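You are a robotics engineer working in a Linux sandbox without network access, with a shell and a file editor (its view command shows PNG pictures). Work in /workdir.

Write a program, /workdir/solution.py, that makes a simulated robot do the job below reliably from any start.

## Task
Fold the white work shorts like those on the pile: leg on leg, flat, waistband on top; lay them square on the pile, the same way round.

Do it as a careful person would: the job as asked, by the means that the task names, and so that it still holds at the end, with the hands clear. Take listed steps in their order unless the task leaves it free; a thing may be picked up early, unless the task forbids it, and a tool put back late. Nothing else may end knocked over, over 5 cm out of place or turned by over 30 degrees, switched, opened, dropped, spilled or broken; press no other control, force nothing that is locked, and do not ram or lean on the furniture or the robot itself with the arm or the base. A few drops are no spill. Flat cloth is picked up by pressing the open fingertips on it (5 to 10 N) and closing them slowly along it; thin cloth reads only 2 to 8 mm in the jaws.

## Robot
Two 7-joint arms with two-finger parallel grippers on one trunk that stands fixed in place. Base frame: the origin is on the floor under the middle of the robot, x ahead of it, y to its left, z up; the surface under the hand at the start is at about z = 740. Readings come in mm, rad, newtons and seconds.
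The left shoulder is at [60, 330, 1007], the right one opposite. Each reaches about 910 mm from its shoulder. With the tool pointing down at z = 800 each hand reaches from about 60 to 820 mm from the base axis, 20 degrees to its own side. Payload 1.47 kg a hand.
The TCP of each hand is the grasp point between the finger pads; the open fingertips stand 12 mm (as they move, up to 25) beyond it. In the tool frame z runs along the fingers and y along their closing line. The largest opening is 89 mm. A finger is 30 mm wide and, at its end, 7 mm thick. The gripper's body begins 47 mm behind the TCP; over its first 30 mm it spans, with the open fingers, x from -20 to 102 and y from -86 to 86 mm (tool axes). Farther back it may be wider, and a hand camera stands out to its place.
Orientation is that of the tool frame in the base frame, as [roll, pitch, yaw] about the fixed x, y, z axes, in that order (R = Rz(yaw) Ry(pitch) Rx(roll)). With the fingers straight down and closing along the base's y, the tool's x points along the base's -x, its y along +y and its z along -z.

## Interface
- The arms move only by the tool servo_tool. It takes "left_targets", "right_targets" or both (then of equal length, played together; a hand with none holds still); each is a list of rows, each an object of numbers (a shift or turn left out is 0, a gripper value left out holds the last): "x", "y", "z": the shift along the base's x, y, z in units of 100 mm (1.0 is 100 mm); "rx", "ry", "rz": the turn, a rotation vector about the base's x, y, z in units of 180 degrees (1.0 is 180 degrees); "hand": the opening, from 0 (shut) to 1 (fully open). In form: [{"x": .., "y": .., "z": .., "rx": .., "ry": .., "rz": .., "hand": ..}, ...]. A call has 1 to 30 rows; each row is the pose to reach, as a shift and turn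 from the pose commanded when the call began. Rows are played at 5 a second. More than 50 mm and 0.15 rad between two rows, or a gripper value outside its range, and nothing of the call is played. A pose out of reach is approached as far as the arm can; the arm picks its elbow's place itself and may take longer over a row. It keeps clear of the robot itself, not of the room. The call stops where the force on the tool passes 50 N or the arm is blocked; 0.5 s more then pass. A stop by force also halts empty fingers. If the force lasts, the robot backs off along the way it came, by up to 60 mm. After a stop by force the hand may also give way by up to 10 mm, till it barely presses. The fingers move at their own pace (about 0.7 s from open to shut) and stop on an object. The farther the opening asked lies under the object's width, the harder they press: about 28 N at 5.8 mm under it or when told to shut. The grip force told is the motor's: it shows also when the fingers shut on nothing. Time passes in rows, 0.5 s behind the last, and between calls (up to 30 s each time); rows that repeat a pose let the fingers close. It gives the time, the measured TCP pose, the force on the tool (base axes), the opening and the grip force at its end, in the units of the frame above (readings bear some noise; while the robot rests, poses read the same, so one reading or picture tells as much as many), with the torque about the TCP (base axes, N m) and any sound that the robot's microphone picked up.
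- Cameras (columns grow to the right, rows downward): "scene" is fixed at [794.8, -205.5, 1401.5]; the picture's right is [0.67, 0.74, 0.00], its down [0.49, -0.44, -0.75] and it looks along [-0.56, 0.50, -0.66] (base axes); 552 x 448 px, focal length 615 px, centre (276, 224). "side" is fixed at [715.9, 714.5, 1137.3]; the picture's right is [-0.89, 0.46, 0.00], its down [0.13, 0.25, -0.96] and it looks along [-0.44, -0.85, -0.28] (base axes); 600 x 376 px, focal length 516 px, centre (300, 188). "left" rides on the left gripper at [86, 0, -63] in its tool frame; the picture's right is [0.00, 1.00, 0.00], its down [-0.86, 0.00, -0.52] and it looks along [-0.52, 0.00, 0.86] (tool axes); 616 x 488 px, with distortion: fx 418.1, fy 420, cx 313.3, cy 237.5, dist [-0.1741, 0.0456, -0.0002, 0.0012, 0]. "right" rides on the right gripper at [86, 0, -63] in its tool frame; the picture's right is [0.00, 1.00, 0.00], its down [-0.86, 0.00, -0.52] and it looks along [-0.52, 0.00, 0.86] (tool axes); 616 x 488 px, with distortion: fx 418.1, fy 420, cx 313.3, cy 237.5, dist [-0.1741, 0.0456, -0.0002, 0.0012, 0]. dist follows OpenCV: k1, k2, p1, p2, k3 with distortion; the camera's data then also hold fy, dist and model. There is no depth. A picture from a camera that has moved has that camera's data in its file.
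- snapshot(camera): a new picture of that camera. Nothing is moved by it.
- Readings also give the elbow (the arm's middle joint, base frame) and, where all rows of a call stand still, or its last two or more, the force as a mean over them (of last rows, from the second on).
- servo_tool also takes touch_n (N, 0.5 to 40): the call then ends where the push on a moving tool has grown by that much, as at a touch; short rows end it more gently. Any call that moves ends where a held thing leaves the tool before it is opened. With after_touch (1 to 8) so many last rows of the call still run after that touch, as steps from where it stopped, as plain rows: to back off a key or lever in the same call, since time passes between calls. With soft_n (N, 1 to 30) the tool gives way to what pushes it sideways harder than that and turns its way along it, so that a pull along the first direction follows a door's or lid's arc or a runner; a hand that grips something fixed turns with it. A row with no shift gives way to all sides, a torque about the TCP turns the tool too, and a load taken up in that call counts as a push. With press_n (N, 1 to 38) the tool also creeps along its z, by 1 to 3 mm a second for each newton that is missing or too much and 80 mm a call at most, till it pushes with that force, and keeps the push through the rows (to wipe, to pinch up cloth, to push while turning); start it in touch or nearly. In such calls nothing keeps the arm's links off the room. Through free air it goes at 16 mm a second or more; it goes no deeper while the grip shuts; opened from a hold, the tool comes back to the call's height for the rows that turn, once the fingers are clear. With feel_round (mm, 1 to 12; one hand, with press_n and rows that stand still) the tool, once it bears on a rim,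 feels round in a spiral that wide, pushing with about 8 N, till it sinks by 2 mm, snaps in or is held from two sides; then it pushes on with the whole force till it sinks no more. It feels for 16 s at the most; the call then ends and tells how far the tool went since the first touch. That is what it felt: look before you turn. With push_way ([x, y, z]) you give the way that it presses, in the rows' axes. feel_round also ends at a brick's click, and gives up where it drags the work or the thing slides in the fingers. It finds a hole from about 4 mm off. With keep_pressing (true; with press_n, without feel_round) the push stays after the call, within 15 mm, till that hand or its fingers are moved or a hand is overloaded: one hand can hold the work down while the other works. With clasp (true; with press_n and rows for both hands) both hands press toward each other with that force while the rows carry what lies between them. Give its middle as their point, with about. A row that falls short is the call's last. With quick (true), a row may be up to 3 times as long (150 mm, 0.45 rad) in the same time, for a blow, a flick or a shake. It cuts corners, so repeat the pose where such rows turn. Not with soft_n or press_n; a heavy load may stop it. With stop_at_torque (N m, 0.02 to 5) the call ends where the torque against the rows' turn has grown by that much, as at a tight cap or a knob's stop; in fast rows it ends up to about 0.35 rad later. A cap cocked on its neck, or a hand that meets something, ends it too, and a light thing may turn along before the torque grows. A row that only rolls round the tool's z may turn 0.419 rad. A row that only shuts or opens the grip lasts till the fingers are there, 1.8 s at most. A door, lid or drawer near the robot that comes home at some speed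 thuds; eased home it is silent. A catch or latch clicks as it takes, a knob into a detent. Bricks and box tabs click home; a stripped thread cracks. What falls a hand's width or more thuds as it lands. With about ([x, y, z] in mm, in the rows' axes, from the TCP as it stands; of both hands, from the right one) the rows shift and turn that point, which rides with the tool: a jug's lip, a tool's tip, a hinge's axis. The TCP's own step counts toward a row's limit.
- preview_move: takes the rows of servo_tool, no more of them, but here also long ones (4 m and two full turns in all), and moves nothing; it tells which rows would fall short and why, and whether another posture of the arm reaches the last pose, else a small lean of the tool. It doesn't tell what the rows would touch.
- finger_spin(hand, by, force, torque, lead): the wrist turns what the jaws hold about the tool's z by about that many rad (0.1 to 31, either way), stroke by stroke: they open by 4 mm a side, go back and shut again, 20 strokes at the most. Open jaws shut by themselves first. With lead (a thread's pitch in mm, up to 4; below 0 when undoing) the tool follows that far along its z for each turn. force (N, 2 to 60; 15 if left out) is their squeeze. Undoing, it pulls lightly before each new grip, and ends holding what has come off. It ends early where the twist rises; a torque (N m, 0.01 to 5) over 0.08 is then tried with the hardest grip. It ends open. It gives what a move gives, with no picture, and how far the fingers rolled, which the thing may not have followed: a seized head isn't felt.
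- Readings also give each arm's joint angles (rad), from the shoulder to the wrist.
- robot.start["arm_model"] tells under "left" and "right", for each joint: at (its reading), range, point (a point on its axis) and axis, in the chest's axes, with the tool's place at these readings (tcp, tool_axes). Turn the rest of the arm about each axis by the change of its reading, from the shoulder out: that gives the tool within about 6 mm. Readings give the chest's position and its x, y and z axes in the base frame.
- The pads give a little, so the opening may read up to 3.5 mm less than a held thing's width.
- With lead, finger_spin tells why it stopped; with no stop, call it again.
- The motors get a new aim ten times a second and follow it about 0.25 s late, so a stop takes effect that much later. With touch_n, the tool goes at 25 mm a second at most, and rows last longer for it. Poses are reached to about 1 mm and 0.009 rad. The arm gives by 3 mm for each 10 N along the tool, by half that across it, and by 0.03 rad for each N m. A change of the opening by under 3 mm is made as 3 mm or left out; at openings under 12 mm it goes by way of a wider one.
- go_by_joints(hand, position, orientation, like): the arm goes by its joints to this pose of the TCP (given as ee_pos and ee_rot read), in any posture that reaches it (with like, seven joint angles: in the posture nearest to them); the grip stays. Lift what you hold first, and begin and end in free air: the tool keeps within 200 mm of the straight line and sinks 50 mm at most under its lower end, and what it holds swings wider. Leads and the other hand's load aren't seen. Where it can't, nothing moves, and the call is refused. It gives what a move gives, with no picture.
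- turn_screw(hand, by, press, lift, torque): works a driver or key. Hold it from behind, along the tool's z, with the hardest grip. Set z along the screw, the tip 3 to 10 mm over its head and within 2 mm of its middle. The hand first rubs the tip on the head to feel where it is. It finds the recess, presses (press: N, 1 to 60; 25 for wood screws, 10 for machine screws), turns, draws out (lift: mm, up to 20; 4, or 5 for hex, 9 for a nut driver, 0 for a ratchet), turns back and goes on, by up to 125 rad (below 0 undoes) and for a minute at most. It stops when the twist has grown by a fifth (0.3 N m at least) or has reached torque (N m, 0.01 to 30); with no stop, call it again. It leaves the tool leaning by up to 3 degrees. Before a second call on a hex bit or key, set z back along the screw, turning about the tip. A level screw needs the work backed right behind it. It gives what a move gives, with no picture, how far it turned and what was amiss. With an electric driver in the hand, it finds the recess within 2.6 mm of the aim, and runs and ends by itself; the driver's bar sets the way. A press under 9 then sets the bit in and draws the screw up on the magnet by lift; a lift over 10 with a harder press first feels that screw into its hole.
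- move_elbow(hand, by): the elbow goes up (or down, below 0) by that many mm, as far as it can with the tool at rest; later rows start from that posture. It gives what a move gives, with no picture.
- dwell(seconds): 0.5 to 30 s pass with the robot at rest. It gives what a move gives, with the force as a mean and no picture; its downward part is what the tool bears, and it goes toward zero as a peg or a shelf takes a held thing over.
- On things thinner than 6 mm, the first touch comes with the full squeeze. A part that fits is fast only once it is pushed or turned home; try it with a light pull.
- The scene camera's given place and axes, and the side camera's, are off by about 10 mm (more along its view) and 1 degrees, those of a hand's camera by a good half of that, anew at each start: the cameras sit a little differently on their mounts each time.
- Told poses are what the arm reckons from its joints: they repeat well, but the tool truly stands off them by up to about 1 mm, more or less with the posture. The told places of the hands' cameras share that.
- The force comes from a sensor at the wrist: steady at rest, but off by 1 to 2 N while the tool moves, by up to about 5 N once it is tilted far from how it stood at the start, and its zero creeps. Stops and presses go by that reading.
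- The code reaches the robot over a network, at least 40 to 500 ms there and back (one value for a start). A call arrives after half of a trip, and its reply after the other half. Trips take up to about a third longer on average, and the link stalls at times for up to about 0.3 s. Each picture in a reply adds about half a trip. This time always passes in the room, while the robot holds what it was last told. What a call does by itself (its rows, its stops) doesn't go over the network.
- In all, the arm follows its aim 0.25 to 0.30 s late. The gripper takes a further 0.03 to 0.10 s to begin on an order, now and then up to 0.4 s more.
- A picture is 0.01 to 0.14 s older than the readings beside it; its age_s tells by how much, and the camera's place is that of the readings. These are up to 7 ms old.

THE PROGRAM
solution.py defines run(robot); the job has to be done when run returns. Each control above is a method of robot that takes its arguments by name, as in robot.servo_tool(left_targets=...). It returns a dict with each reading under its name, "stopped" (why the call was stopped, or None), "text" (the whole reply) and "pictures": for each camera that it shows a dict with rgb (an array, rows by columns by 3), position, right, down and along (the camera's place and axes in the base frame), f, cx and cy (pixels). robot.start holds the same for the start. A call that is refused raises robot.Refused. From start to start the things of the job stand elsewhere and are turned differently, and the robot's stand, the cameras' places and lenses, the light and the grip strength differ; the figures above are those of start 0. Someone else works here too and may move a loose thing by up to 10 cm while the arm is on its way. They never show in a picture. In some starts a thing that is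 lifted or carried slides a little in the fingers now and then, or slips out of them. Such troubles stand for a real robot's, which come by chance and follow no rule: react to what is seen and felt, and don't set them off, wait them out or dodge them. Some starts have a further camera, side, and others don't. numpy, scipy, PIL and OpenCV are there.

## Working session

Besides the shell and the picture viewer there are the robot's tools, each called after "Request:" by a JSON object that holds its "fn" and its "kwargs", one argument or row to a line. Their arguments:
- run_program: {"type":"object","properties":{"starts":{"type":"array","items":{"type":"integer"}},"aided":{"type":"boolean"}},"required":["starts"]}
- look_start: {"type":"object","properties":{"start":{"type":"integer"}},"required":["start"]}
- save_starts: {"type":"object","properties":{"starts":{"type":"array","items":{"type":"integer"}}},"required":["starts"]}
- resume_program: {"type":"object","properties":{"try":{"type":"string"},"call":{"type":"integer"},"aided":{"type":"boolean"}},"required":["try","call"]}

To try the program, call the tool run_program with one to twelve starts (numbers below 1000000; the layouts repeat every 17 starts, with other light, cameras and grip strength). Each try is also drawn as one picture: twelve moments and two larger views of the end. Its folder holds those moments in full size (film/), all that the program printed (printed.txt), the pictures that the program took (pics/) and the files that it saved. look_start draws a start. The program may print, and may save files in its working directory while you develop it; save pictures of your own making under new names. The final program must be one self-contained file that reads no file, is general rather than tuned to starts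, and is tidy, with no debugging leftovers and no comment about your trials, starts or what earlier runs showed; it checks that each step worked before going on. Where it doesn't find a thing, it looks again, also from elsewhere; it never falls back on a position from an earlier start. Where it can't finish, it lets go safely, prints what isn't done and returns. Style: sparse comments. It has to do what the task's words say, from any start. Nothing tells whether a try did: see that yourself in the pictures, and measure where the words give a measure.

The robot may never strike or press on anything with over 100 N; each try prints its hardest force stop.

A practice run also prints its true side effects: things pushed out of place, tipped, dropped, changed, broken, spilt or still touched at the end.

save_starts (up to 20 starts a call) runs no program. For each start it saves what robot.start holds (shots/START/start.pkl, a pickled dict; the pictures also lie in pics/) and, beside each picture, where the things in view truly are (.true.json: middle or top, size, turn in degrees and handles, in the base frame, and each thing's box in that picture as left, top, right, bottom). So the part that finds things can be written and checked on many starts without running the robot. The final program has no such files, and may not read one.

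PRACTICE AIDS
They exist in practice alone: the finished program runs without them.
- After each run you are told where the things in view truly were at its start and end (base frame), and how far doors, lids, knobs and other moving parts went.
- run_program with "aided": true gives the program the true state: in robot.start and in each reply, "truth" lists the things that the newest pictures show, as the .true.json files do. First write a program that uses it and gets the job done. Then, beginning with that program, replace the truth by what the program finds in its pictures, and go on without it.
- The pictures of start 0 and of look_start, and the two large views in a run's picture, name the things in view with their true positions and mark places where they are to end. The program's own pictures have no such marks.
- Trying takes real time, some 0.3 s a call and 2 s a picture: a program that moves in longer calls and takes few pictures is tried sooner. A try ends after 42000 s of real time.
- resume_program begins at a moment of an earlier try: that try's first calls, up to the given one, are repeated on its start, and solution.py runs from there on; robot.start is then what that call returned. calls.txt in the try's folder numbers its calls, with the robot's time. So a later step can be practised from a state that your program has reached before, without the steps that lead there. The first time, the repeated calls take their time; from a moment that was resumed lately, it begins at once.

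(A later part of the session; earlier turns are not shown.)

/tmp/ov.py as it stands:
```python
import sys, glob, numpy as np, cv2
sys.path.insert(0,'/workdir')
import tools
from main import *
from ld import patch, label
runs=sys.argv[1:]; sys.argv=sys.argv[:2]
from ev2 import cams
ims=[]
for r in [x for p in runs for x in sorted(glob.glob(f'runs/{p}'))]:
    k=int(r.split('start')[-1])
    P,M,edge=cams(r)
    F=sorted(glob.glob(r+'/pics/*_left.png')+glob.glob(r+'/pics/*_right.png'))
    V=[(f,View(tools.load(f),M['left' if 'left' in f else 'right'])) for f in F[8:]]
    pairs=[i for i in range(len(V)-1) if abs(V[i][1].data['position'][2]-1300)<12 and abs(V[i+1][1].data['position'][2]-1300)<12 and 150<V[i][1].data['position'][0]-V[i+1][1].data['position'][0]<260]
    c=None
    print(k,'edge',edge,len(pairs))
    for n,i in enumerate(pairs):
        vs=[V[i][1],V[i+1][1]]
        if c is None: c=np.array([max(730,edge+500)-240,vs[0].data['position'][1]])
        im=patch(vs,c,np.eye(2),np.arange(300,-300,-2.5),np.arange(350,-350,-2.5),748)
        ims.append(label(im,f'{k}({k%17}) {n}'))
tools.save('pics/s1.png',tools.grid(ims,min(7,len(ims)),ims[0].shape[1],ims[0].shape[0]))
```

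Request:
{"fn": "run_program", "kwargs": {
  "starts": [289,293,295,296,297,298,299,300,301,302,303,304]
}}

```text
start 289: the program ran to its end; ended at 269 s after 154 calls; force stops 0; side effects: none; picture: runs/048_start289/film.png
truly, at the start (base frame, mm): white work shorts middle [481.0, 145.0, 773.0], its own corners (two of the hem, then the upper outer ends) [[438.0, 168.0, 741.0], [410.0, 54.0, 741.0], [511.0, 10.0, 745.0], [578.0, 145.0, 743.0]], the middle of its top edge [480.0, 66.0, 741.0], 19% lying open; folded white work shorts middle [506.0, 550.0, 764.0], turned -86.0 degrees; folded white work shorts middle [499.0, 550.0, 748.0], turned -88.0 degrees; guide rod middle [430.0, -420.0, 772.0], turned -90.0 degrees; press roller middle [370.0, -420.0, 772.0], turned -90.0 degrees; roller rest middle [395.0, -420.0, 758.0], turned -90.0 degrees
truly, at the end (base frame, mm): white work shorts middle [497.0, 564.0, 786.0], its own corners (two of the hem, then the upper outer ends) [[554.0, 397.0, 783.0], [609.0, 430.0, 775.0], [638.0, 536.0, 781.0], [642.0, 519.0, 788.0]], the middle of its top edge [631.0, 696.0, 783.0], 30% lying open; press roller middle [370.0, -420.0, 772.0], turned -90.0 degrees; guide rod middle [430.0, -420.0, 772.0], turned -90.0 degrees; ribbed paste roller middle [300.0, -420.0, 772.0], turned -90.0 degrees; roller rest middle [395.0, -420.0, 758.0], turned -90.0 degrees; roll spindle middle [490.0, -427.0, 772.0], turned -90.0 degrees; folded white work shorts middle [506.0, 550.0, 764.0], turned -86.0 degrees; paster frame middle [425.0, -670.0, 791.0], turned -90.0 degrees
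truly, parts that move: left window turns from 0 (shut) to 40 (open) degrees: 0 at the start, 0 to 0 on the way, 0 at the end

start 293: the program ran to its end; ended at 289 s after 172 calls; force stops 0; side effects: none; picture: runs/048_start293/film.png
truly, at the start (base frame, mm): white work shorts middle [495.0, 57.0, 773.0], its own corners (two of the hem, then the upper outer ends) [[448.0, 64.0, 741.0], [458.0, -53.0, 741.0], [568.0, -62.0, 745.0], [587.0, 88.0, 743.0]], the middle of its top edge [520.0, -19.0, 741.0], 19% lying open
truly, at the end (base frame, mm): white work shorts middle [433.0, 514.0, 782.0], its own corners (two of the hem, then the upper outer ends) [[520.0, 388.0, 781.0], [558.0, 373.0, 769.0], [585.0, 529.0, 773.0], [575.0, 526.0, 792.0]], the middle of its top edge [523.0, 688.0, 778.0], 31% lying open; press roller middle [370.0, -520.0, 772.0], turned -90.0 degrees; guide rod middle [430.0, -520.0, 772.0], turned -90.0 degrees; ribbed paste roller middle [300.0, -520.0, 772.0], turned -90.0 degrees; roller rest middle [395.0, -520.0, 758.0], turned -90.0 degrees; folded white work shorts middle [447.0, 506.0, 764.0], turned -74.0 degrees; roll spindle middle [490.0, -527.0, 772.0], turned -90.0 degrees; folded white work shorts middle [438.0, 513.0, 748.0], turned -76.0 degrees

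start 295: the program ran to its end; ended at 312 s after 158 calls; force stops 0; side effects: none; picture: runs/048_start295/film.png
truly, at the start (base frame, mm): white work shorts middle [424.0, 67.0, 773.0], its own corners (two of the hem, then the upper outer ends) [[377.0, 78.0, 741.0], [378.0, -39.0, 741.0], [487.0, -57.0, 745.0], [518.0, 91.0, 743.0]], the middle of its top edge [443.0, -11.0, 741.0], 19% lying open; folded white work shorts middle [435.0, 399.0, 764.0], turned -72.0 degrees
truly, at the end (base frame, mm): white work shorts middle [418.0, 418.0, 781.0], its own corners (two of the hem, then the upper outer ends) [[533.0, 280.0, 774.0], [565.0, 316.0, 771.0], [570.0, 434.0, 777.0], [566.0, 416.0, 786.0]], the middle of its top edge [499.0, 589.0, 798.0], 33% lying open; press roller middle [370.0, -520.0, 772.0], turned -90.0 degrees; guide rod middle [430.0, -520.0, 772.0], turned -90.0 degrees; folded white work shorts middle [435.0, 399.0, 764.0], turned -72.0 degrees; ribbed paste roller middle [300.0, -520.0, 772.0], turned -90.0 degrees; roller rest middle [395.0, -520.0, 758.0], turned -90.0 degrees; folded white work shorts middle [424.0, 408.0, 748.0], turned -74.0 degrees; roll spindle middle [490.0, -527.0, 772.0], turned -90.0 degrees

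start 296: the program ran to its end; ended at 421 s after 189 calls; force stops 0; side effects: none; picture: runs/048_start296/film.png
truly, at the start (base frame, mm): white work shorts middle [511.0, 100.0, 773.0], its own corners (two of the hem, then the upper outer ends) [[470.0, 127.0, 741.0], [432.0, 16.0, 741.0], [528.0, -38.0, 745.0], [607.0, 91.0, 743.0]], the middle of its top edge [502.0, 21.0, 741.0], 19% lying open; folded white work shorts middle [596.0, 423.0, 764.0], turned -75.0 degrees; folded white work shorts middle [587.0, 430.0, 748.0], turned -77.0 degrees
truly, at the end (base frame, mm): white work shorts middle [571.0, 433.0, 783.0], its own corners (two of the hem, then the upper outer ends) [[670.0, 294.0, 777.0], [692.0, 320.0, 786.0], [723.0, 464.0, 787.0], [720.0, 442.0, 793.0]], the middle of its top edge [658.0, 611.0, 785.0], 31% lying open; ribbed paste roller middle [350.0, -470.0, 772.0], turned -90.0 degrees; press roller middle [420.0, -470.0, 772.0], turned -90.0 degrees; guide rod middle [480.0, -470.0, 772.0], turned -90.0 degrees; roller rest middle [445.0, -470.0, 758.0], turned -90.0 degrees; roll spindle middle [540.0, -477.0, 772.0], turned -90.0 degrees; folded white work shorts middle [593.0, 418.0, 764.0], turned -73.0 degrees

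start 297: the program ran to its end; ended at 317 s after 171 calls; force stops 0; side effects: none; picture: runs/048_start297/film.png
truly, at the start (base frame, mm): white work shorts middle [477.0, 183.0, 773.0], its own corners (two of the hem, then the upper outer ends) [[437.0, 211.0, 741.0], [396.0, 101.0, 741.0], [490.0, 44.0, 745.0], [573.0, 171.0, 743.0]], the middle of its top edge [466.0, 104.0, 741.0], 19% lying open; folded white work shorts middle [508.0, 662.0, 764.0], turned -70.0 degrees; folded white work shorts middle [496.0, 672.0, 748.0], turned -73.0 degrees; guide rod middle [430.0, -320.0, 772.0], turned -90.0 degrees; press roller middle [370.0, -320.0, 772.0], turned -90.0 degrees; roller rest middle [395.0, -320.0, 758.0], turned -90.0 degrees
truly, at the end (base frame, mm): white work shorts middle [490.0, 666.0, 781.0], its own corners (two of the hem, then the upper outer ends) [[599.0, 545.0, 773.0], [624.0, 548.0, 782.0], [636.0, 693.0, 782.0], [639.0, 686.0, 790.0]], the middle of its top edge [569.0, 844.0, 778.0], 30% lying open; press roller middle [370.0, -320.0, 772.0], turned -90.0 degrees; guide rod middle [430.0, -320.0, 772.0], turned -90.0 degrees; roll spindle middle [490.0, -327.0, 772.0], turned -90.0 degrees; ribbed paste roller middle [300.0, -320.0, 772.0], turned -90.0 degrees; paster frame middle [425.0, -570.0, 791.0], turned -90.0 degrees; roller rest middle [395.0, -320.0, 758.0], turned -90.0 degrees
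truly, parts that move: left window turns from 0 (shut) to 40 (open) degrees: 0 at the start, 0 to 0 on the way, 0 at the end

start 298: the program ran to its end; ended at 292 s after 162 calls; force stops 0; side effects: none; picture: runs/048_start298/film.png
truly, at the start (base frame, mm): white work shorts middle [404.0, 52.0, 773.0], its own corners (two of the hem, then the upper outer ends) [[364.0, 80.0, 741.0], [322.0, -30.0, 741.0], [416.0, -87.0, 745.0], [500.0, 39.0, 743.0]], the middle of its top edge [393.0, -27.0, 741.0], 19% lying open; folded white work shorts middle [468.0, 496.0, 764.0], turned -69.0 degrees; folded white work shorts middle [455.0, 506.0, 748.0], turned -72.0 degrees
truly, at the end (base frame, mm): white work shorts middle [455.0, 502.0, 782.0], its own corners (two of the hem, then the upper outer ends) [[555.0, 386.0, 774.0], [601.0, 402.0, 768.0], [604.0, 526.0, 784.0], [602.0, 520.0, 794.0]], the middle of its top edge [544.0, 673.0, 776.0], 31% lying open; press roller middle [370.0, -520.0, 772.0], turned -90.0 degrees; guide rod middle [430.0, -520.0, 772.0], turned -90.0 degrees; ribbed paste roller middle [300.0, -520.0, 772.0], turned -90.0 degrees; roller rest middle [395.0, -520.0, 758.0], turned -90.0 degrees; folded white work shorts middle [468.0, 496.0, 764.0], turned -69.0 degrees; roll spindle middle [490.0, -527.0, 772.0], turned -90.0 degrees; folded white work shorts middle [455.0, 506.0, 748.0], turned -72.0 degrees

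start 299: the program ran to its end; ended at 287 s after 158 calls; force stops 0; side effects: none; picture: runs/048_start299/film.png
truly, at the start (base frame, mm): white work shorts middle [539.0, 162.0, 773.0], its own corners (two of the hem, then the upper outer ends) [[491.0, 152.0, 741.0], [544.0, 47.0, 741.0], [650.0, 79.0, 745.0], [612.0, 225.0, 743.0]], the middle of its top edge [590.0, 101.0, 741.0], 19% lying open; folded white work shorts middle [517.0, 493.0, 764.0], turned -111.0 degrees; folded white work shorts middle [523.0, 508.0, 748.0], turned -114.0 degrees
truly, at the end (base frame, mm): white work shorts middle [497.0, 517.0, 785.0], its own corners (two of the hem, then the upper outer ends) [[496.0, 375.0, 776.0], [507.0, 346.0, 774.0], [629.0, 440.0, 785.0], [629.0, 438.0, 793.0]], the middle of its top edge [680.0, 593.0, 774.0], 30% lying open; ribbed paste roller middle [350.0, -420.0, 772.0], turned -90.0 degrees; press roller middle [420.0, -420.0, 772.0], turned -90.0 degrees; guide rod middle [480.0, -420.0, 772.0], turned -90.0 degrees; roller rest middle [445.0, -420.0, 758.0], turned -90.0 degrees; roll spindle middle [540.0, -427.0, 772.0], turned -90.0 degrees; folded white work shorts middle [517.0, 493.0, 764.0], turned -111.0 degrees; folded white work shorts middle [523.0, 508.0, 748.0], turned -114.0 degrees

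start 300: the program ran to its end; ended at 276 s after 150 calls; force stops 0; side effects: none; picture: runs/048_start300/film.png
truly, at the start (base frame, mm): white work shorts middle [568.0, -193.0, 773.0], its own corners (two of the hem, then the upper outer ends) [[520.0, -183.0, 741.0], [528.0, -301.0, 741.0], [637.0, -313.0, 745.0], [660.0, -163.0, 743.0]], the middle of its top edge [591.0, -269.0, 741.0], 19% lying open
truly, at the end (base frame, mm): white work shorts middle [630.0, 343.0, 782.0], its own corners (two of the hem, then the upper outer ends) [[662.0, 180.0, 774.0], [686.0, 189.0, 780.0], [766.0, 287.0, 782.0], [762.0, 272.0, 789.0]], the middle of its top edge [788.0, 444.0, 796.0], 31% lying open

start 301: the program ran to its end; ended at 283 s after 154 calls; force stops 0; side effects: none; picture: runs/048_start301/film.png
truly, at the start (base frame, mm): white work shorts middle [488.0, 178.0, 773.0], its own corners (two of the hem, then the upper outer ends) [[443.0, 197.0, 741.0], [427.0, 81.0, 741.0], [532.0, 47.0, 745.0], [585.0, 188.0, 743.0]], the middle of its top edge [495.0, 99.0, 741.0], 19% lying open; folded white work shorts middle [482.0, 509.0, 764.0], turned -87.0 degrees; folded white work shorts middle [474.0, 508.0, 748.0], turned -90.0 degrees
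truly, at the end (base frame, mm): white work shorts middle [475.0, 521.0, 782.0], its own corners (two of the hem, then the upper outer ends) [[515.0, 376.0, 775.0], [569.0, 395.0, 776.0], [623.0, 494.0, 764.0], [617.0, 455.0, 784.0]], the middle of its top edge [611.0, 646.0, 799.0], 31% lying open; press roller middle [370.0, -420.0, 772.0], turned -90.0 degrees; guide rod middle [430.0, -420.0, 772.0], turned -90.0 degrees; ribbed paste roller middle [300.0, -420.0, 772.0], turned -90.0 degrees; roller rest middle [395.0, -420.0, 758.0], turned -90.0 degrees; roll spindle middle [490.0, -427.0, 772.0], turned -90.0 degrees; folded white work shorts middle [482.0, 509.0, 764.0], turned -87.0 degrees; folded white work shorts middle [474.0, 508.0, 748.0], turned -90.0 degrees; paster frame middle [425.0, -670.0, 791.0], turned -90.0 degrees

start 302: the program ran to its end; ended at 255 s after 150 calls; force stops 0; side effects: none; picture: runs/048_start302/film.png
truly, at the start (base frame, mm): white work shorts middle [589.0, -6.0, 773.0], its own corners (two of the hem, then the upper outer ends) [[540.0, -3.0, 741.0], [562.0, -119.0, 741.0], [672.0, -117.0, 745.0], [677.0, 34.0, 743.0]], the middle of its top edge [621.0, -79.0, 741.0], 19% lying open; folded white work shorts middle [614.0, 336.0, 764.0], turned -95.0 degrees; folded white work shorts middle [606.0, 342.0, 748.0], turned -98.0 degrees
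truly, at the end (base frame, mm): white work shorts middle [602.0, 350.0, 782.0], its own corners (two of the hem, then the upper outer ends) [[642.0, 185.0, 773.0], [673.0, 182.0, 782.0], [743.0, 305.0, 784.0], [740.0, 303.0, 791.0]], the middle of its top edge [752.0, 470.0, 774.0], 31% lying open; ribbed paste roller middle [450.0, -570.0, 772.0], turned -90.0 degrees; press roller middle [520.0, -570.0, 772.0], turned -90.0 degrees; roller rest middle [545.0, -570.0, 758.0], turned -90.0 degrees; guide rod middle [580.0, -570.0, 772.0], turned -90.0 degrees

start 303: the program ran to its end; ended at 328 s after 158 calls; force stops 0; side effects: none; picture: runs/048_start303/film.png
truly, at the start (base frame, mm): white work shorts middle [505.0, -5.0, 773.0], its own corners (two of the hem, then the upper outer ends) [[466.0, 23.0, 741.0], [422.0, -86.0, 741.0], [516.0, -144.0, 745.0], [601.0, -19.0, 743.0]], the middle of its top edge [493.0, -84.0, 741.0], 19% lying open
truly, at the end (base frame, mm): white work shorts middle [566.0, 477.0, 783.0], its own corners (two of the hem, then the upper outer ends) [[632.0, 337.0, 773.0], [661.0, 337.0, 777.0], [715.0, 462.0, 783.0], [710.0, 446.0, 796.0]], the middle of its top edge [701.0, 617.0, 776.0], 31% lying open; ribbed paste roller middle [350.0, -570.0, 772.0], turned -90.0 degrees; press roller middle [420.0, -570.0, 772.0], turned -90.0 degrees; guide rod middle [480.0, -570.0, 772.0], turned -90.0 degrees; roller rest middle [445.0, -570.0, 758.0], turned -90.0 degrees; folded white work shorts middle [580.0, 460.0, 764.0], turned -88.0 degrees; roll spindle middle [540.0, -577.0, 772.0], turned -90.0 degrees

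start 304: the program ran to its end; ended at 276 s after 156 calls; force stops 0; side effects: none; picture: runs/048_start304/film.png
truly, at the start (base frame, mm): white work shorts middle [540.0, 253.0, 773.0], its own corners (two of the hem, then the upper outer ends) [[492.0, 245.0, 741.0], [541.0, 138.0, 741.0], [648.0, 166.0, 745.0], [616.0, 313.0, 743.0]], the middle of its top edge [589.0, 190.0, 741.0], 19% lying open; folded white work shorts middle [493.0, 601.0, 764.0], turned -90.0 degrees; folded white work shorts middle [485.0, 600.0, 748.0], turned -93.0 degrees; guide rod middle [480.0, -320.0, 772.0], turned -90.0 degrees; press roller middle [420.0, -320.0, 772.0], turned -90.0 degrees; roller rest middle [445.0, -320.0, 758.0], turned -90.0 degrees
truly, at the end (base frame, mm): white work shorts middle [477.0, 618.0, 783.0], its own corners (two of the hem, then the upper outer ends) [[546.0, 464.0, 774.0], [567.0, 466.0, 774.0], [632.0, 587.0, 776.0], [618.0, 586.0, 792.0]], the middle of its top edge [606.0, 769.0, 783.0], 31% lying open; ribbed paste roller middle [350.0, -320.0, 772.0], turned -90.0 degrees; press roller middle [420.0, -320.0, 772.0], turned -90.0 degrees; guide rod middle [480.0, -320.0, 772.0], turned -90.0 degrees; paster frame middle [475.0, -570.0, 791.0], turned -90.0 degrees; roll spindle middle [540.0, -327.0, 772.0], turned -90.0 degrees; roller rest middle [445.0, -320.0, 758.0], turned -90.0 degrees
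```

```bash
cd /workdir; cmp solution.py main_045.py && echo same; for d in runs/048_*; do echo -n "${d#runs/}:[$(cat $d/printed.txt)] "; done; echo; python3 ev2.py 048 "{296:(593,418,17)}"; cp pics/s1.png pics/r048_a.png; python3 ev3.py 048; cp pics/s1.png pics/r048_b.png; python3 /tmp/half.py 048; cp pics/s1.png pics/r048_c.png; python3 /tmp/ov.py '048_*'; cp pics/s1.png pics/r048_d.png
```

```text
same
048_start289:[] 048_start293:[] 048_start295:[] 048_start296:[] 048_start297:[] 048_start298:[] 048_start299:[] 048_start300:[] 048_start301:[] 048_start302:[] 048_start303:[] 048_start304:[] 
289 0 over true box far,left,near,right [-3, -4, -6, 0] 
293 4 over true box far,left,near,right [-2, -1, -1, 6] 
295 6 over true box far,left,near,right [-3, 8, 1, -5] 
296 7 over true box far,left,near,right [-3, 6, 7, -4] 
297 8 over true box far,left,near,right [-3, -2, 2, 2] 
298 9 over true box far,left,near,right [-1, -4, 3, -7] 
299 10 over true box far,left,near,right [-6, 1, 12, -4] 
300 11 over true box far,left,near,right [-1, -3, -2, -8] 
301 12 over true box far,left,near,right [2, -3, -2, -9] 
302 13 over true box far,left,near,right [-8, -2, -2, 0] 
303 14 over true box far,left,near,right [-5, -2, 2, -4] 
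304 15 over true box far,left,near,right [-3, 8, 7, -12] 
289 0 look -1 fit 0.99 true start - found [3.2 1.3] -0.1 deg over [-1, -4, -8, 0] size [269. 313.]
293 4 look -1 fit 0.97 true start - found [2.8 1.9] -0.6 deg over [0, -2, -3, 6] size [275. 321.]
295 6 look -1 fit 0.97 true start - found [4.6 0.7] -0.5 deg over [0, 7, -3, -5] size [275. 319.]
296 7 look -2 fit 0.96 true start - found [ 40.1 125.6] -3.5 deg over [2, 7, 1, -5] size [282. 319.]
297 8 look -2 fit 0.89 true start - found [ 90.9 281.9] -2.5 deg over [3, 5, -4, -7] size [277. 315.]
298 9 look -1 fit 0.98 true start - found [2.  1.6] 0.4 deg over [-1, -4, 3, -7] size [280. 306.]
299 10 look -1 fit 0.98 true start - found [5.4 0.6] -0.3 deg over [-1, 0, 8, -4] size [285. 313.]
300 11 look -1 fit 0.99 true start - found [ 0.9 -0.7] -0.3 deg over [-2, -5, -2, -6] size [274. 306.]
301 12 look -1 fit 1.00 true start - found [2.3 1.2] 0.8 deg over [3, -4, -4, -9] size [276. 304.]
302 13 look -1 fit 0.98 true start - found [2.7 0.4] 0.9 deg over [-7, -5, -4, 0] size [267. 313.]
303 14 look -1 fit 0.99 true start - found [1.5 1.9] -0.1 deg over [-5, -1, 2, -5] size [275. 311.]
304 15 look -2 fit 0.98 true start - found [ 19.6 127.3] -3.4 deg over [2, 3, -1, -8] size [279. 312.]
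289 edge 194.0 4
293 edge 194.0 5
295 edge 194.0 4
296 edge 242.0 4
297 edge 194.0 4
298 edge 194.0 4
299 edge 242.0 4
300 edge 296.0 4
301 edge 194.0 4
302 edge 346.0 4
303 edge 246.0 4
304 edge 246.0 3
```

View /workdir/pics/r048_a.png

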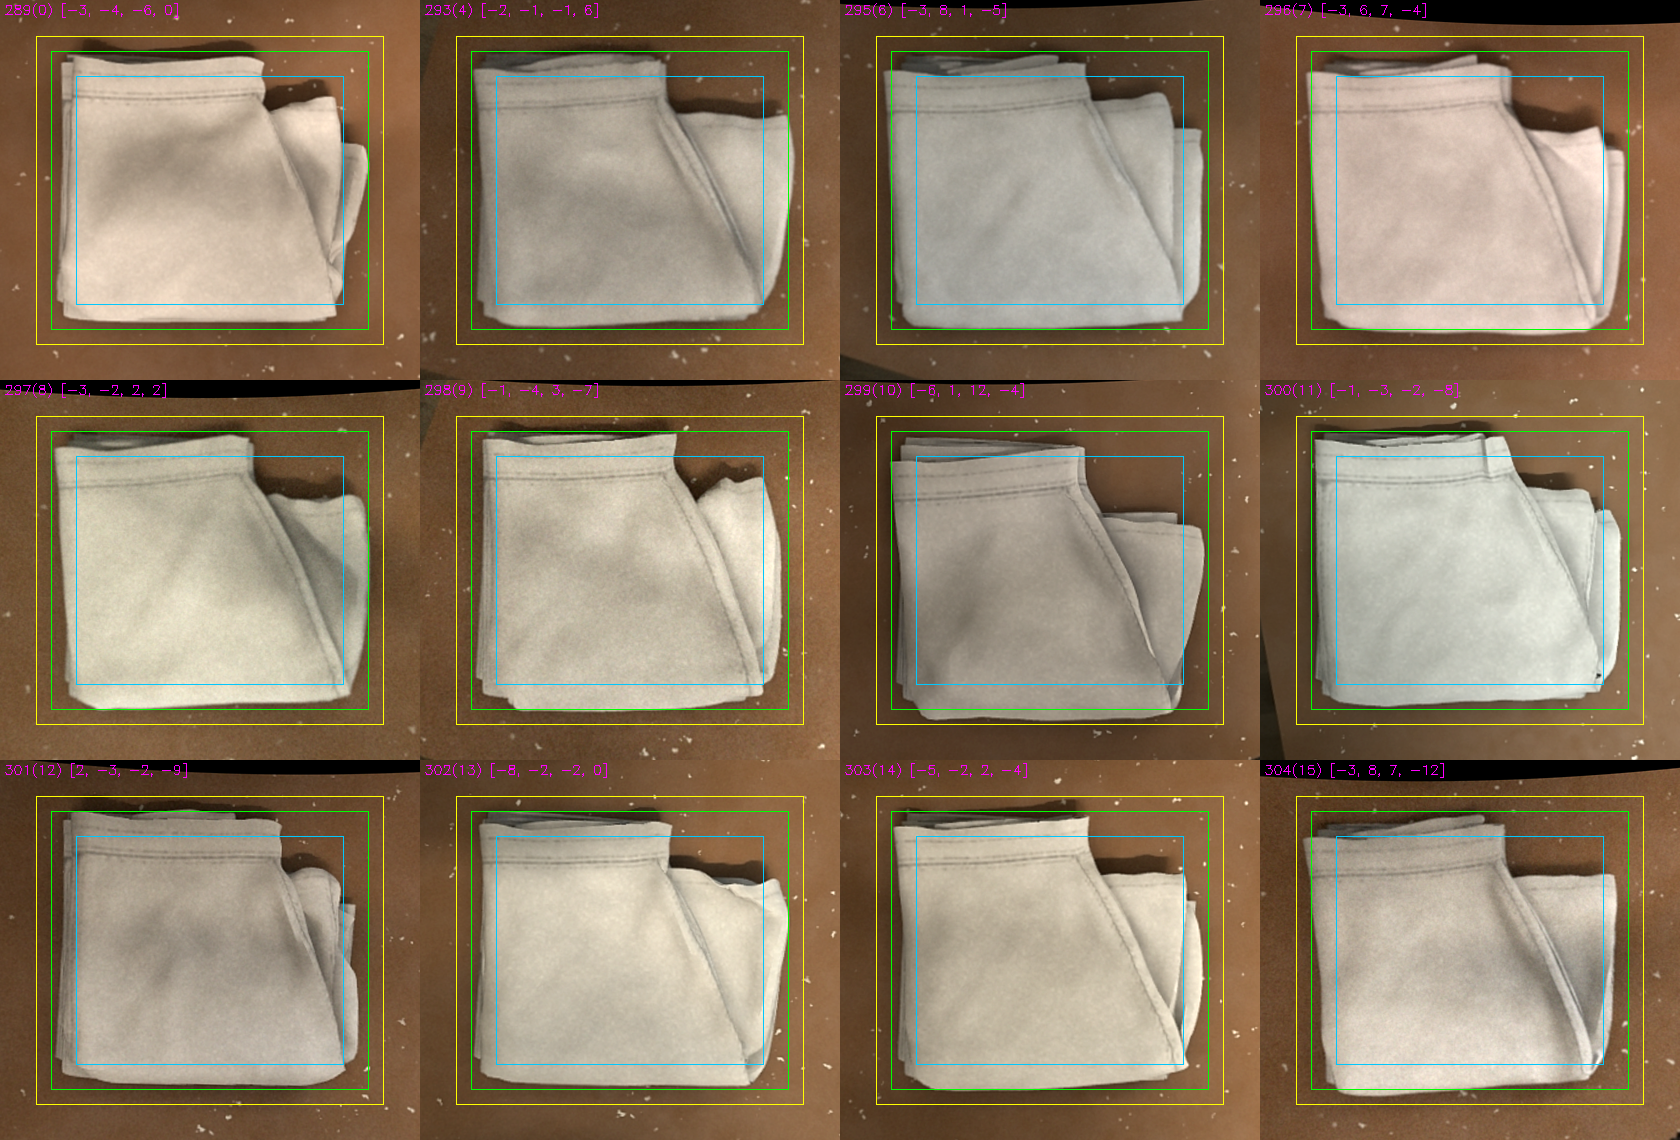

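View /workdir/pics/r048_c.png

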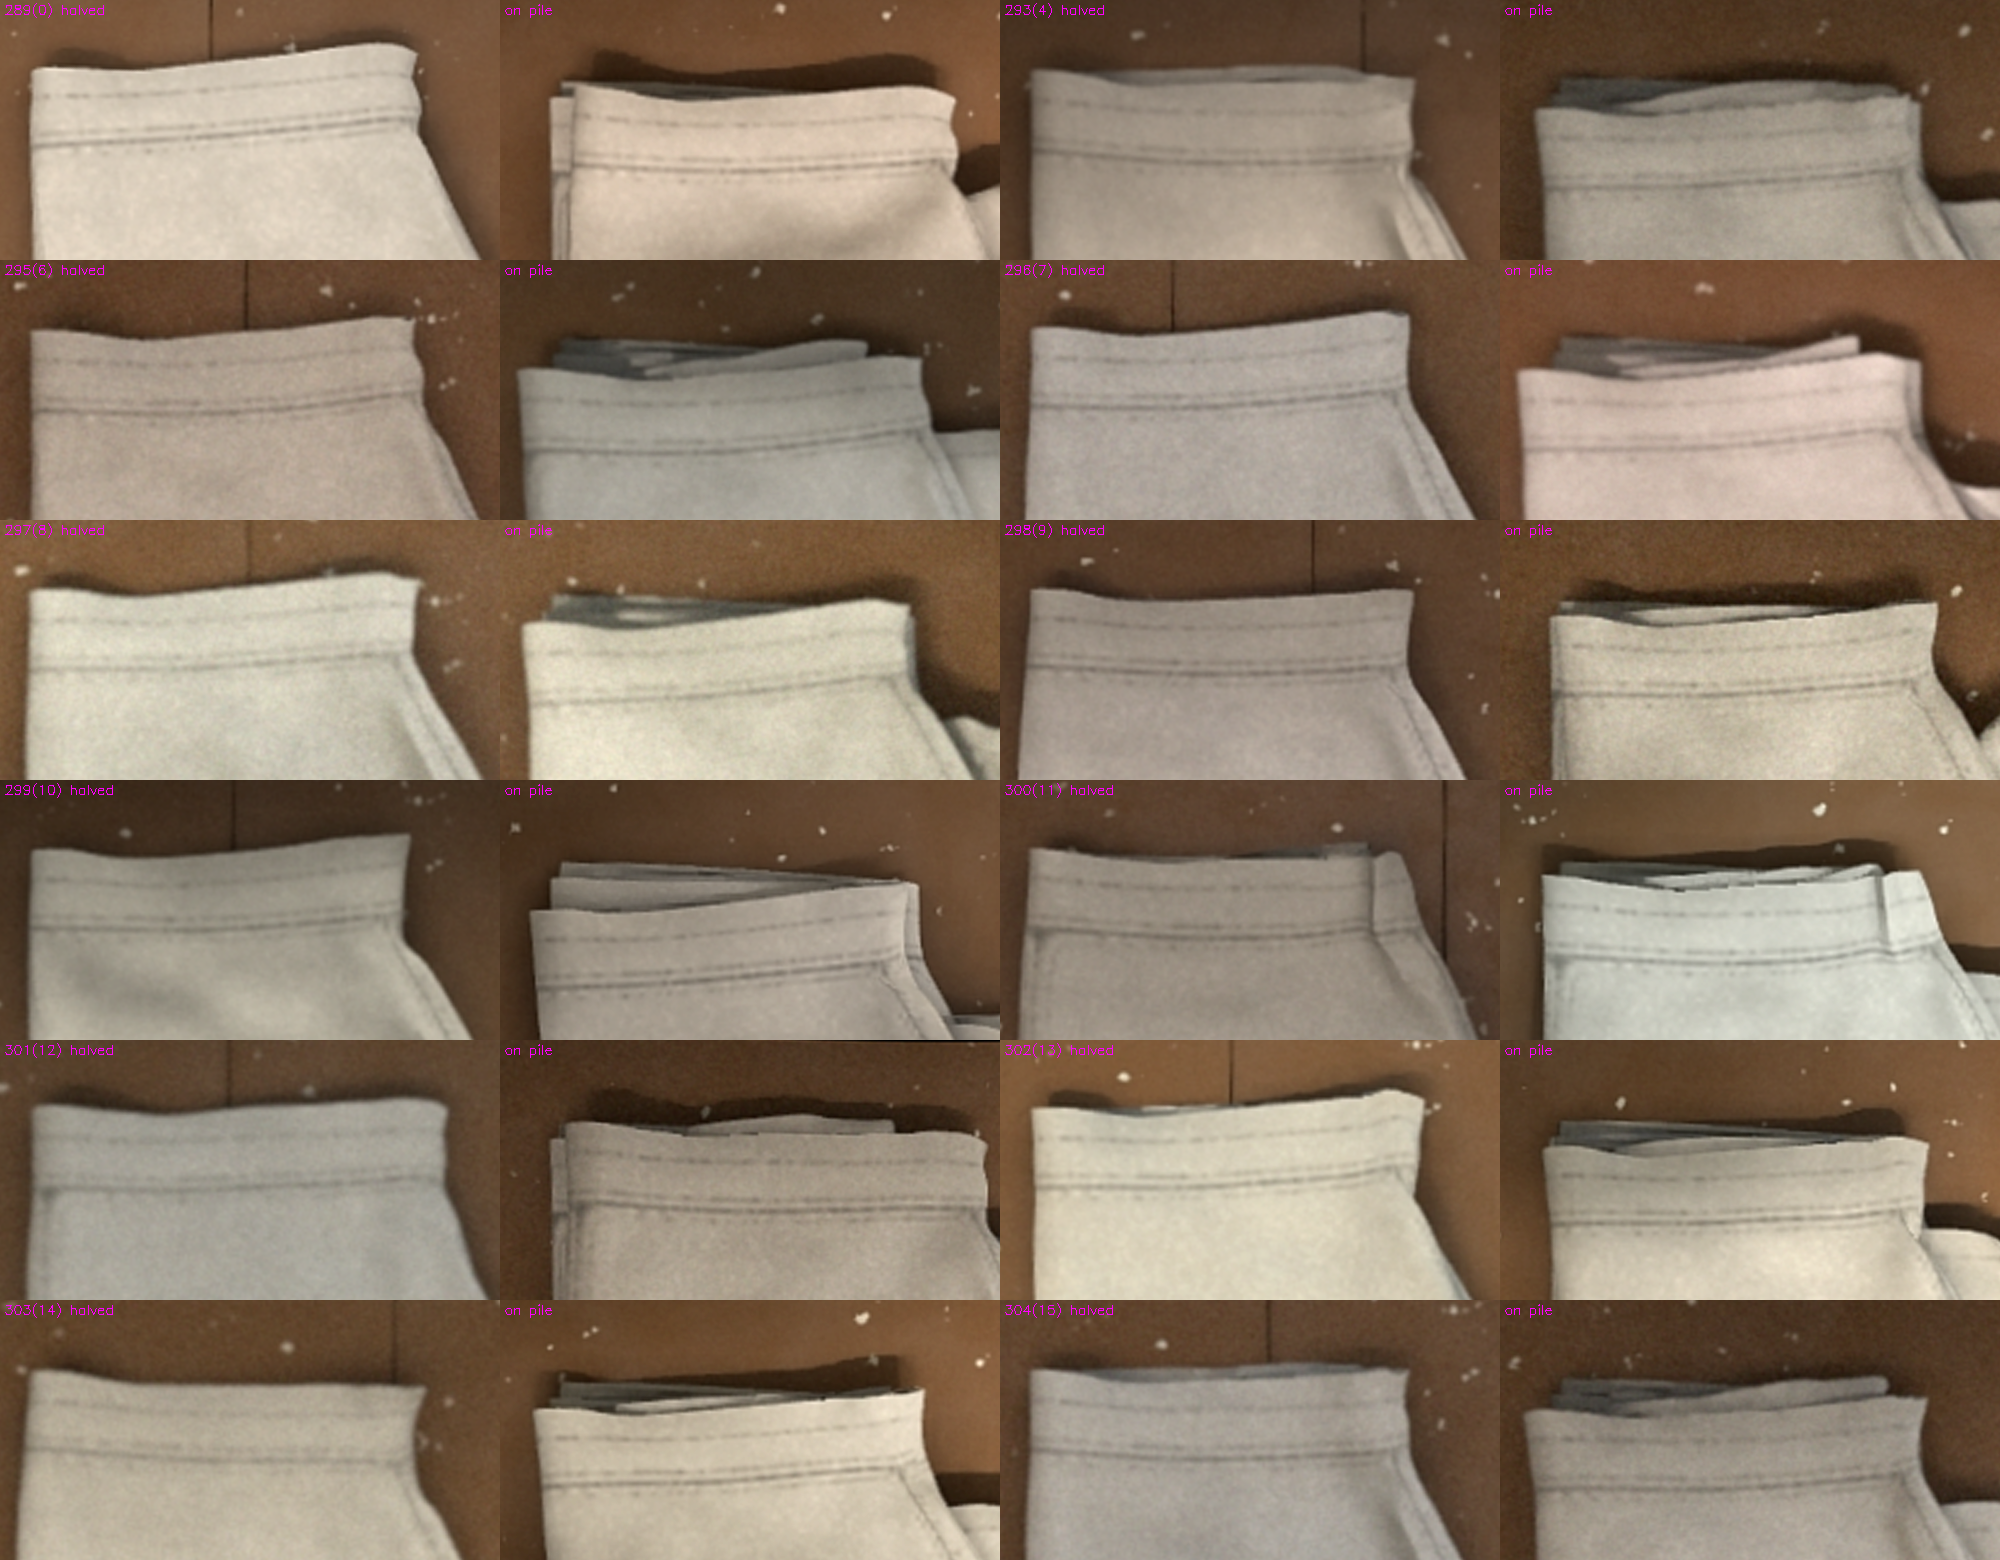

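View /workdir/pics/r048_d.png

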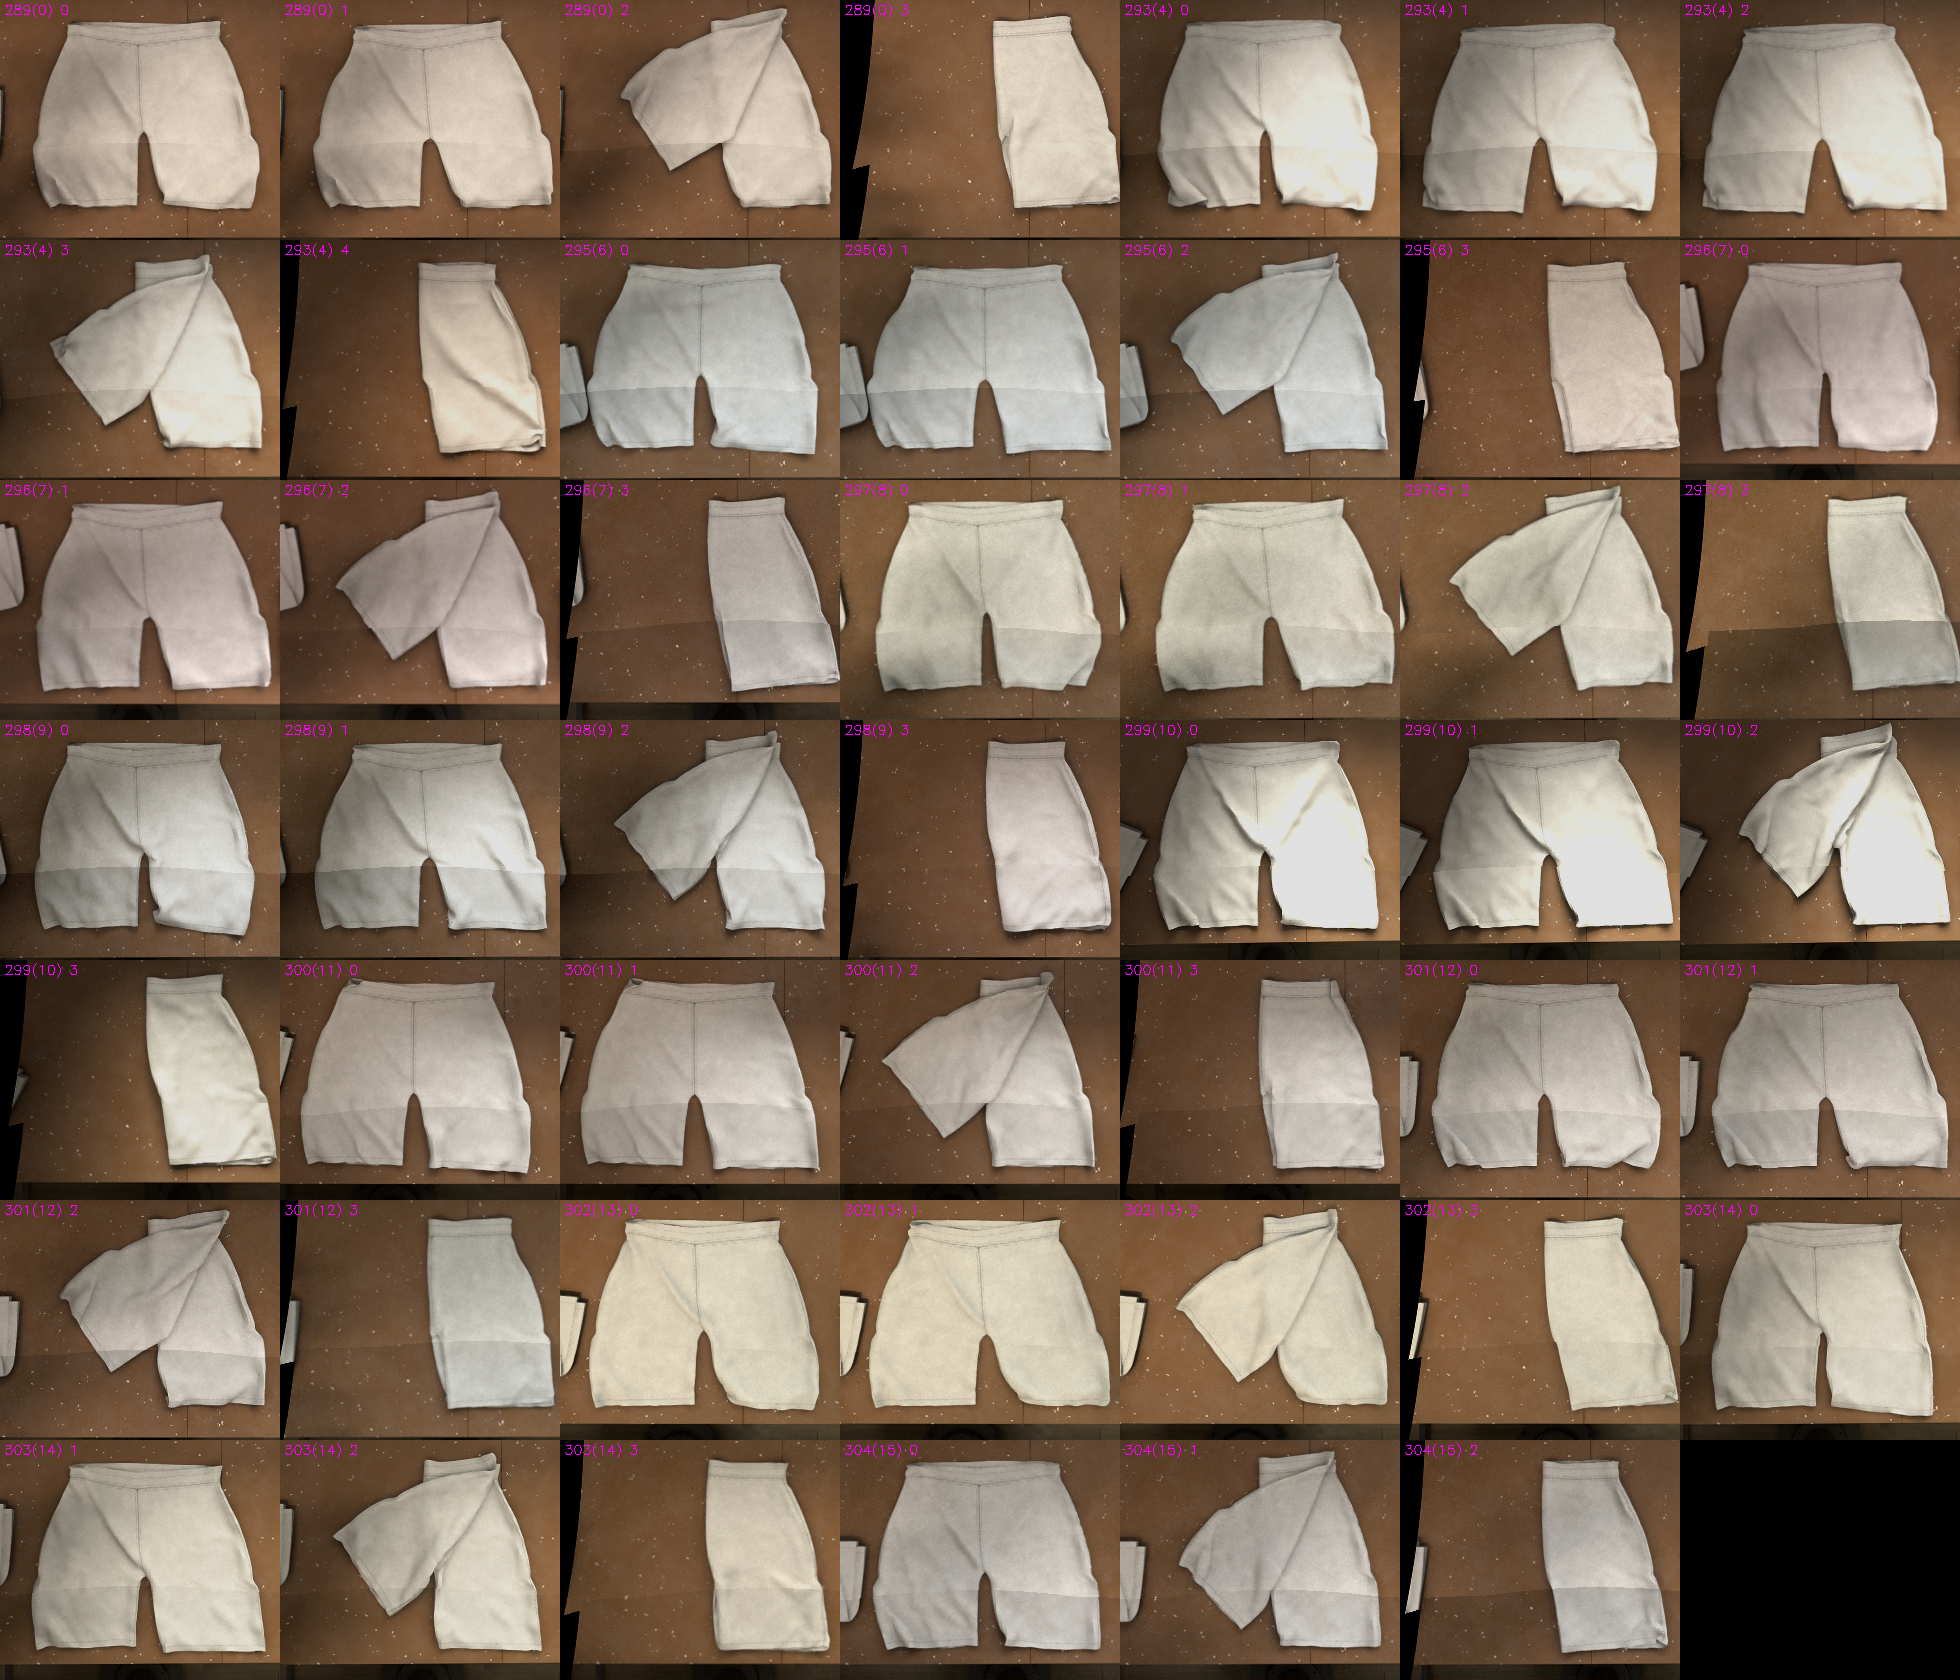

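```bash
cd /workdir; cmp solution.py runs/048_start304/solution.py && cmp solution.py runs/045_start238/solution.py && echo "solution.py is the file run in all 36 tries"; grep -nE "open\(|print\(|truth|pickle|imwrite|\.save|import " solution.py; grep -n "#" solution.py; for d in runs/048_*; do echo -n "${d#runs/048_start}:$(grep -c snapshot $d/calls.txt) "; done; echo; tail -75 runs/048_start296/calls.txt | awk '{printf "%s:%s ", $2, substr($4,1,2)}'
```

```text
solution.py is the file run in all 36 tries
2:from contextlib import suppress
3:from functools import cached_property
4:from types import SimpleNamespace
6:import cv2
7:import numpy as np
8:from scipy.ndimage import gaussian_filter1d, grey_closing, map_coordinates, maximum_filter1d
9:from scipy.optimize import least_squares, minimize
10:from scipy.spatial.transform import Rotation as Rot
995:        print(f'Not done: {trouble}.')
16:TIP = 22.  # shut fingertips beyond the TCP
17:WAD = 8.4  # both legs lie thinner than this in the jaws
23:# Outline of a folded pair, as (toward the waistband, toward the middle fold).
27:# The fingertips' way while laying (distance from where they end, height over the pile), and that end on the pile.
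30:ATTEMPTS, PATIENCE = 30, 1500.  # no further attempt after so many seconds
65:# A pose is [x, y, z, yaw, lean x, lean y]; without lean the fingers point straight down.
648:        # Tipping the far end over toward the robot sheds a flap that lies on top.
798:        # Where reach is short, the jaws turn so as to lean along the arm, and pinch a little nearer.
824:        # The lower the fold meets the side seam, the wider the shorts come out.
289:22 293:24 295:22 296:25 297:24 298:22 299:22 300:22 301:22 302:22 303:22 304:23 
258.5:se 261.4:go 263.1:se 263.7:sn 265.9:go 267.6:se 268.2:sn 271.6:go 273.6:go 275.2:se 275.6:sn 279.9:go 281.5:se 283.6:se 286.2:se 289.8:se 291.8:se 294.3:go 296.0:se 296.4:sn 300.3:go 302.8:go 304.4:se 306.0:se 308.9:se 311.9:se 315.3:se 316.6:se 318.0:se 320.6:se 322.6:se 323.8:se 326.8:se 330.5:se 334.5:se 336.7:se 338.5:se 340.9:go 342.5:se 346.4:se 347.8:se 351.3:se 352.9:se 355.2:go 356.9:se 358.2:se 361.7:se 363.3:se 365.6:go 368.0:se 369.2:se 372.5:se 374.1:se 376.6:go 378.3:se 379.7:se 383.4:se 385.2:se 387.9:go 390.2:go 391.8:se 392.3:sn 395.0:go 396.6:se 399.6:go 401.3:se 403.4:se 405.8:se 409.8:se 411.7:se 414.4:go 416.0:se 416.5:sn 419.4:go 421.1:se 
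```

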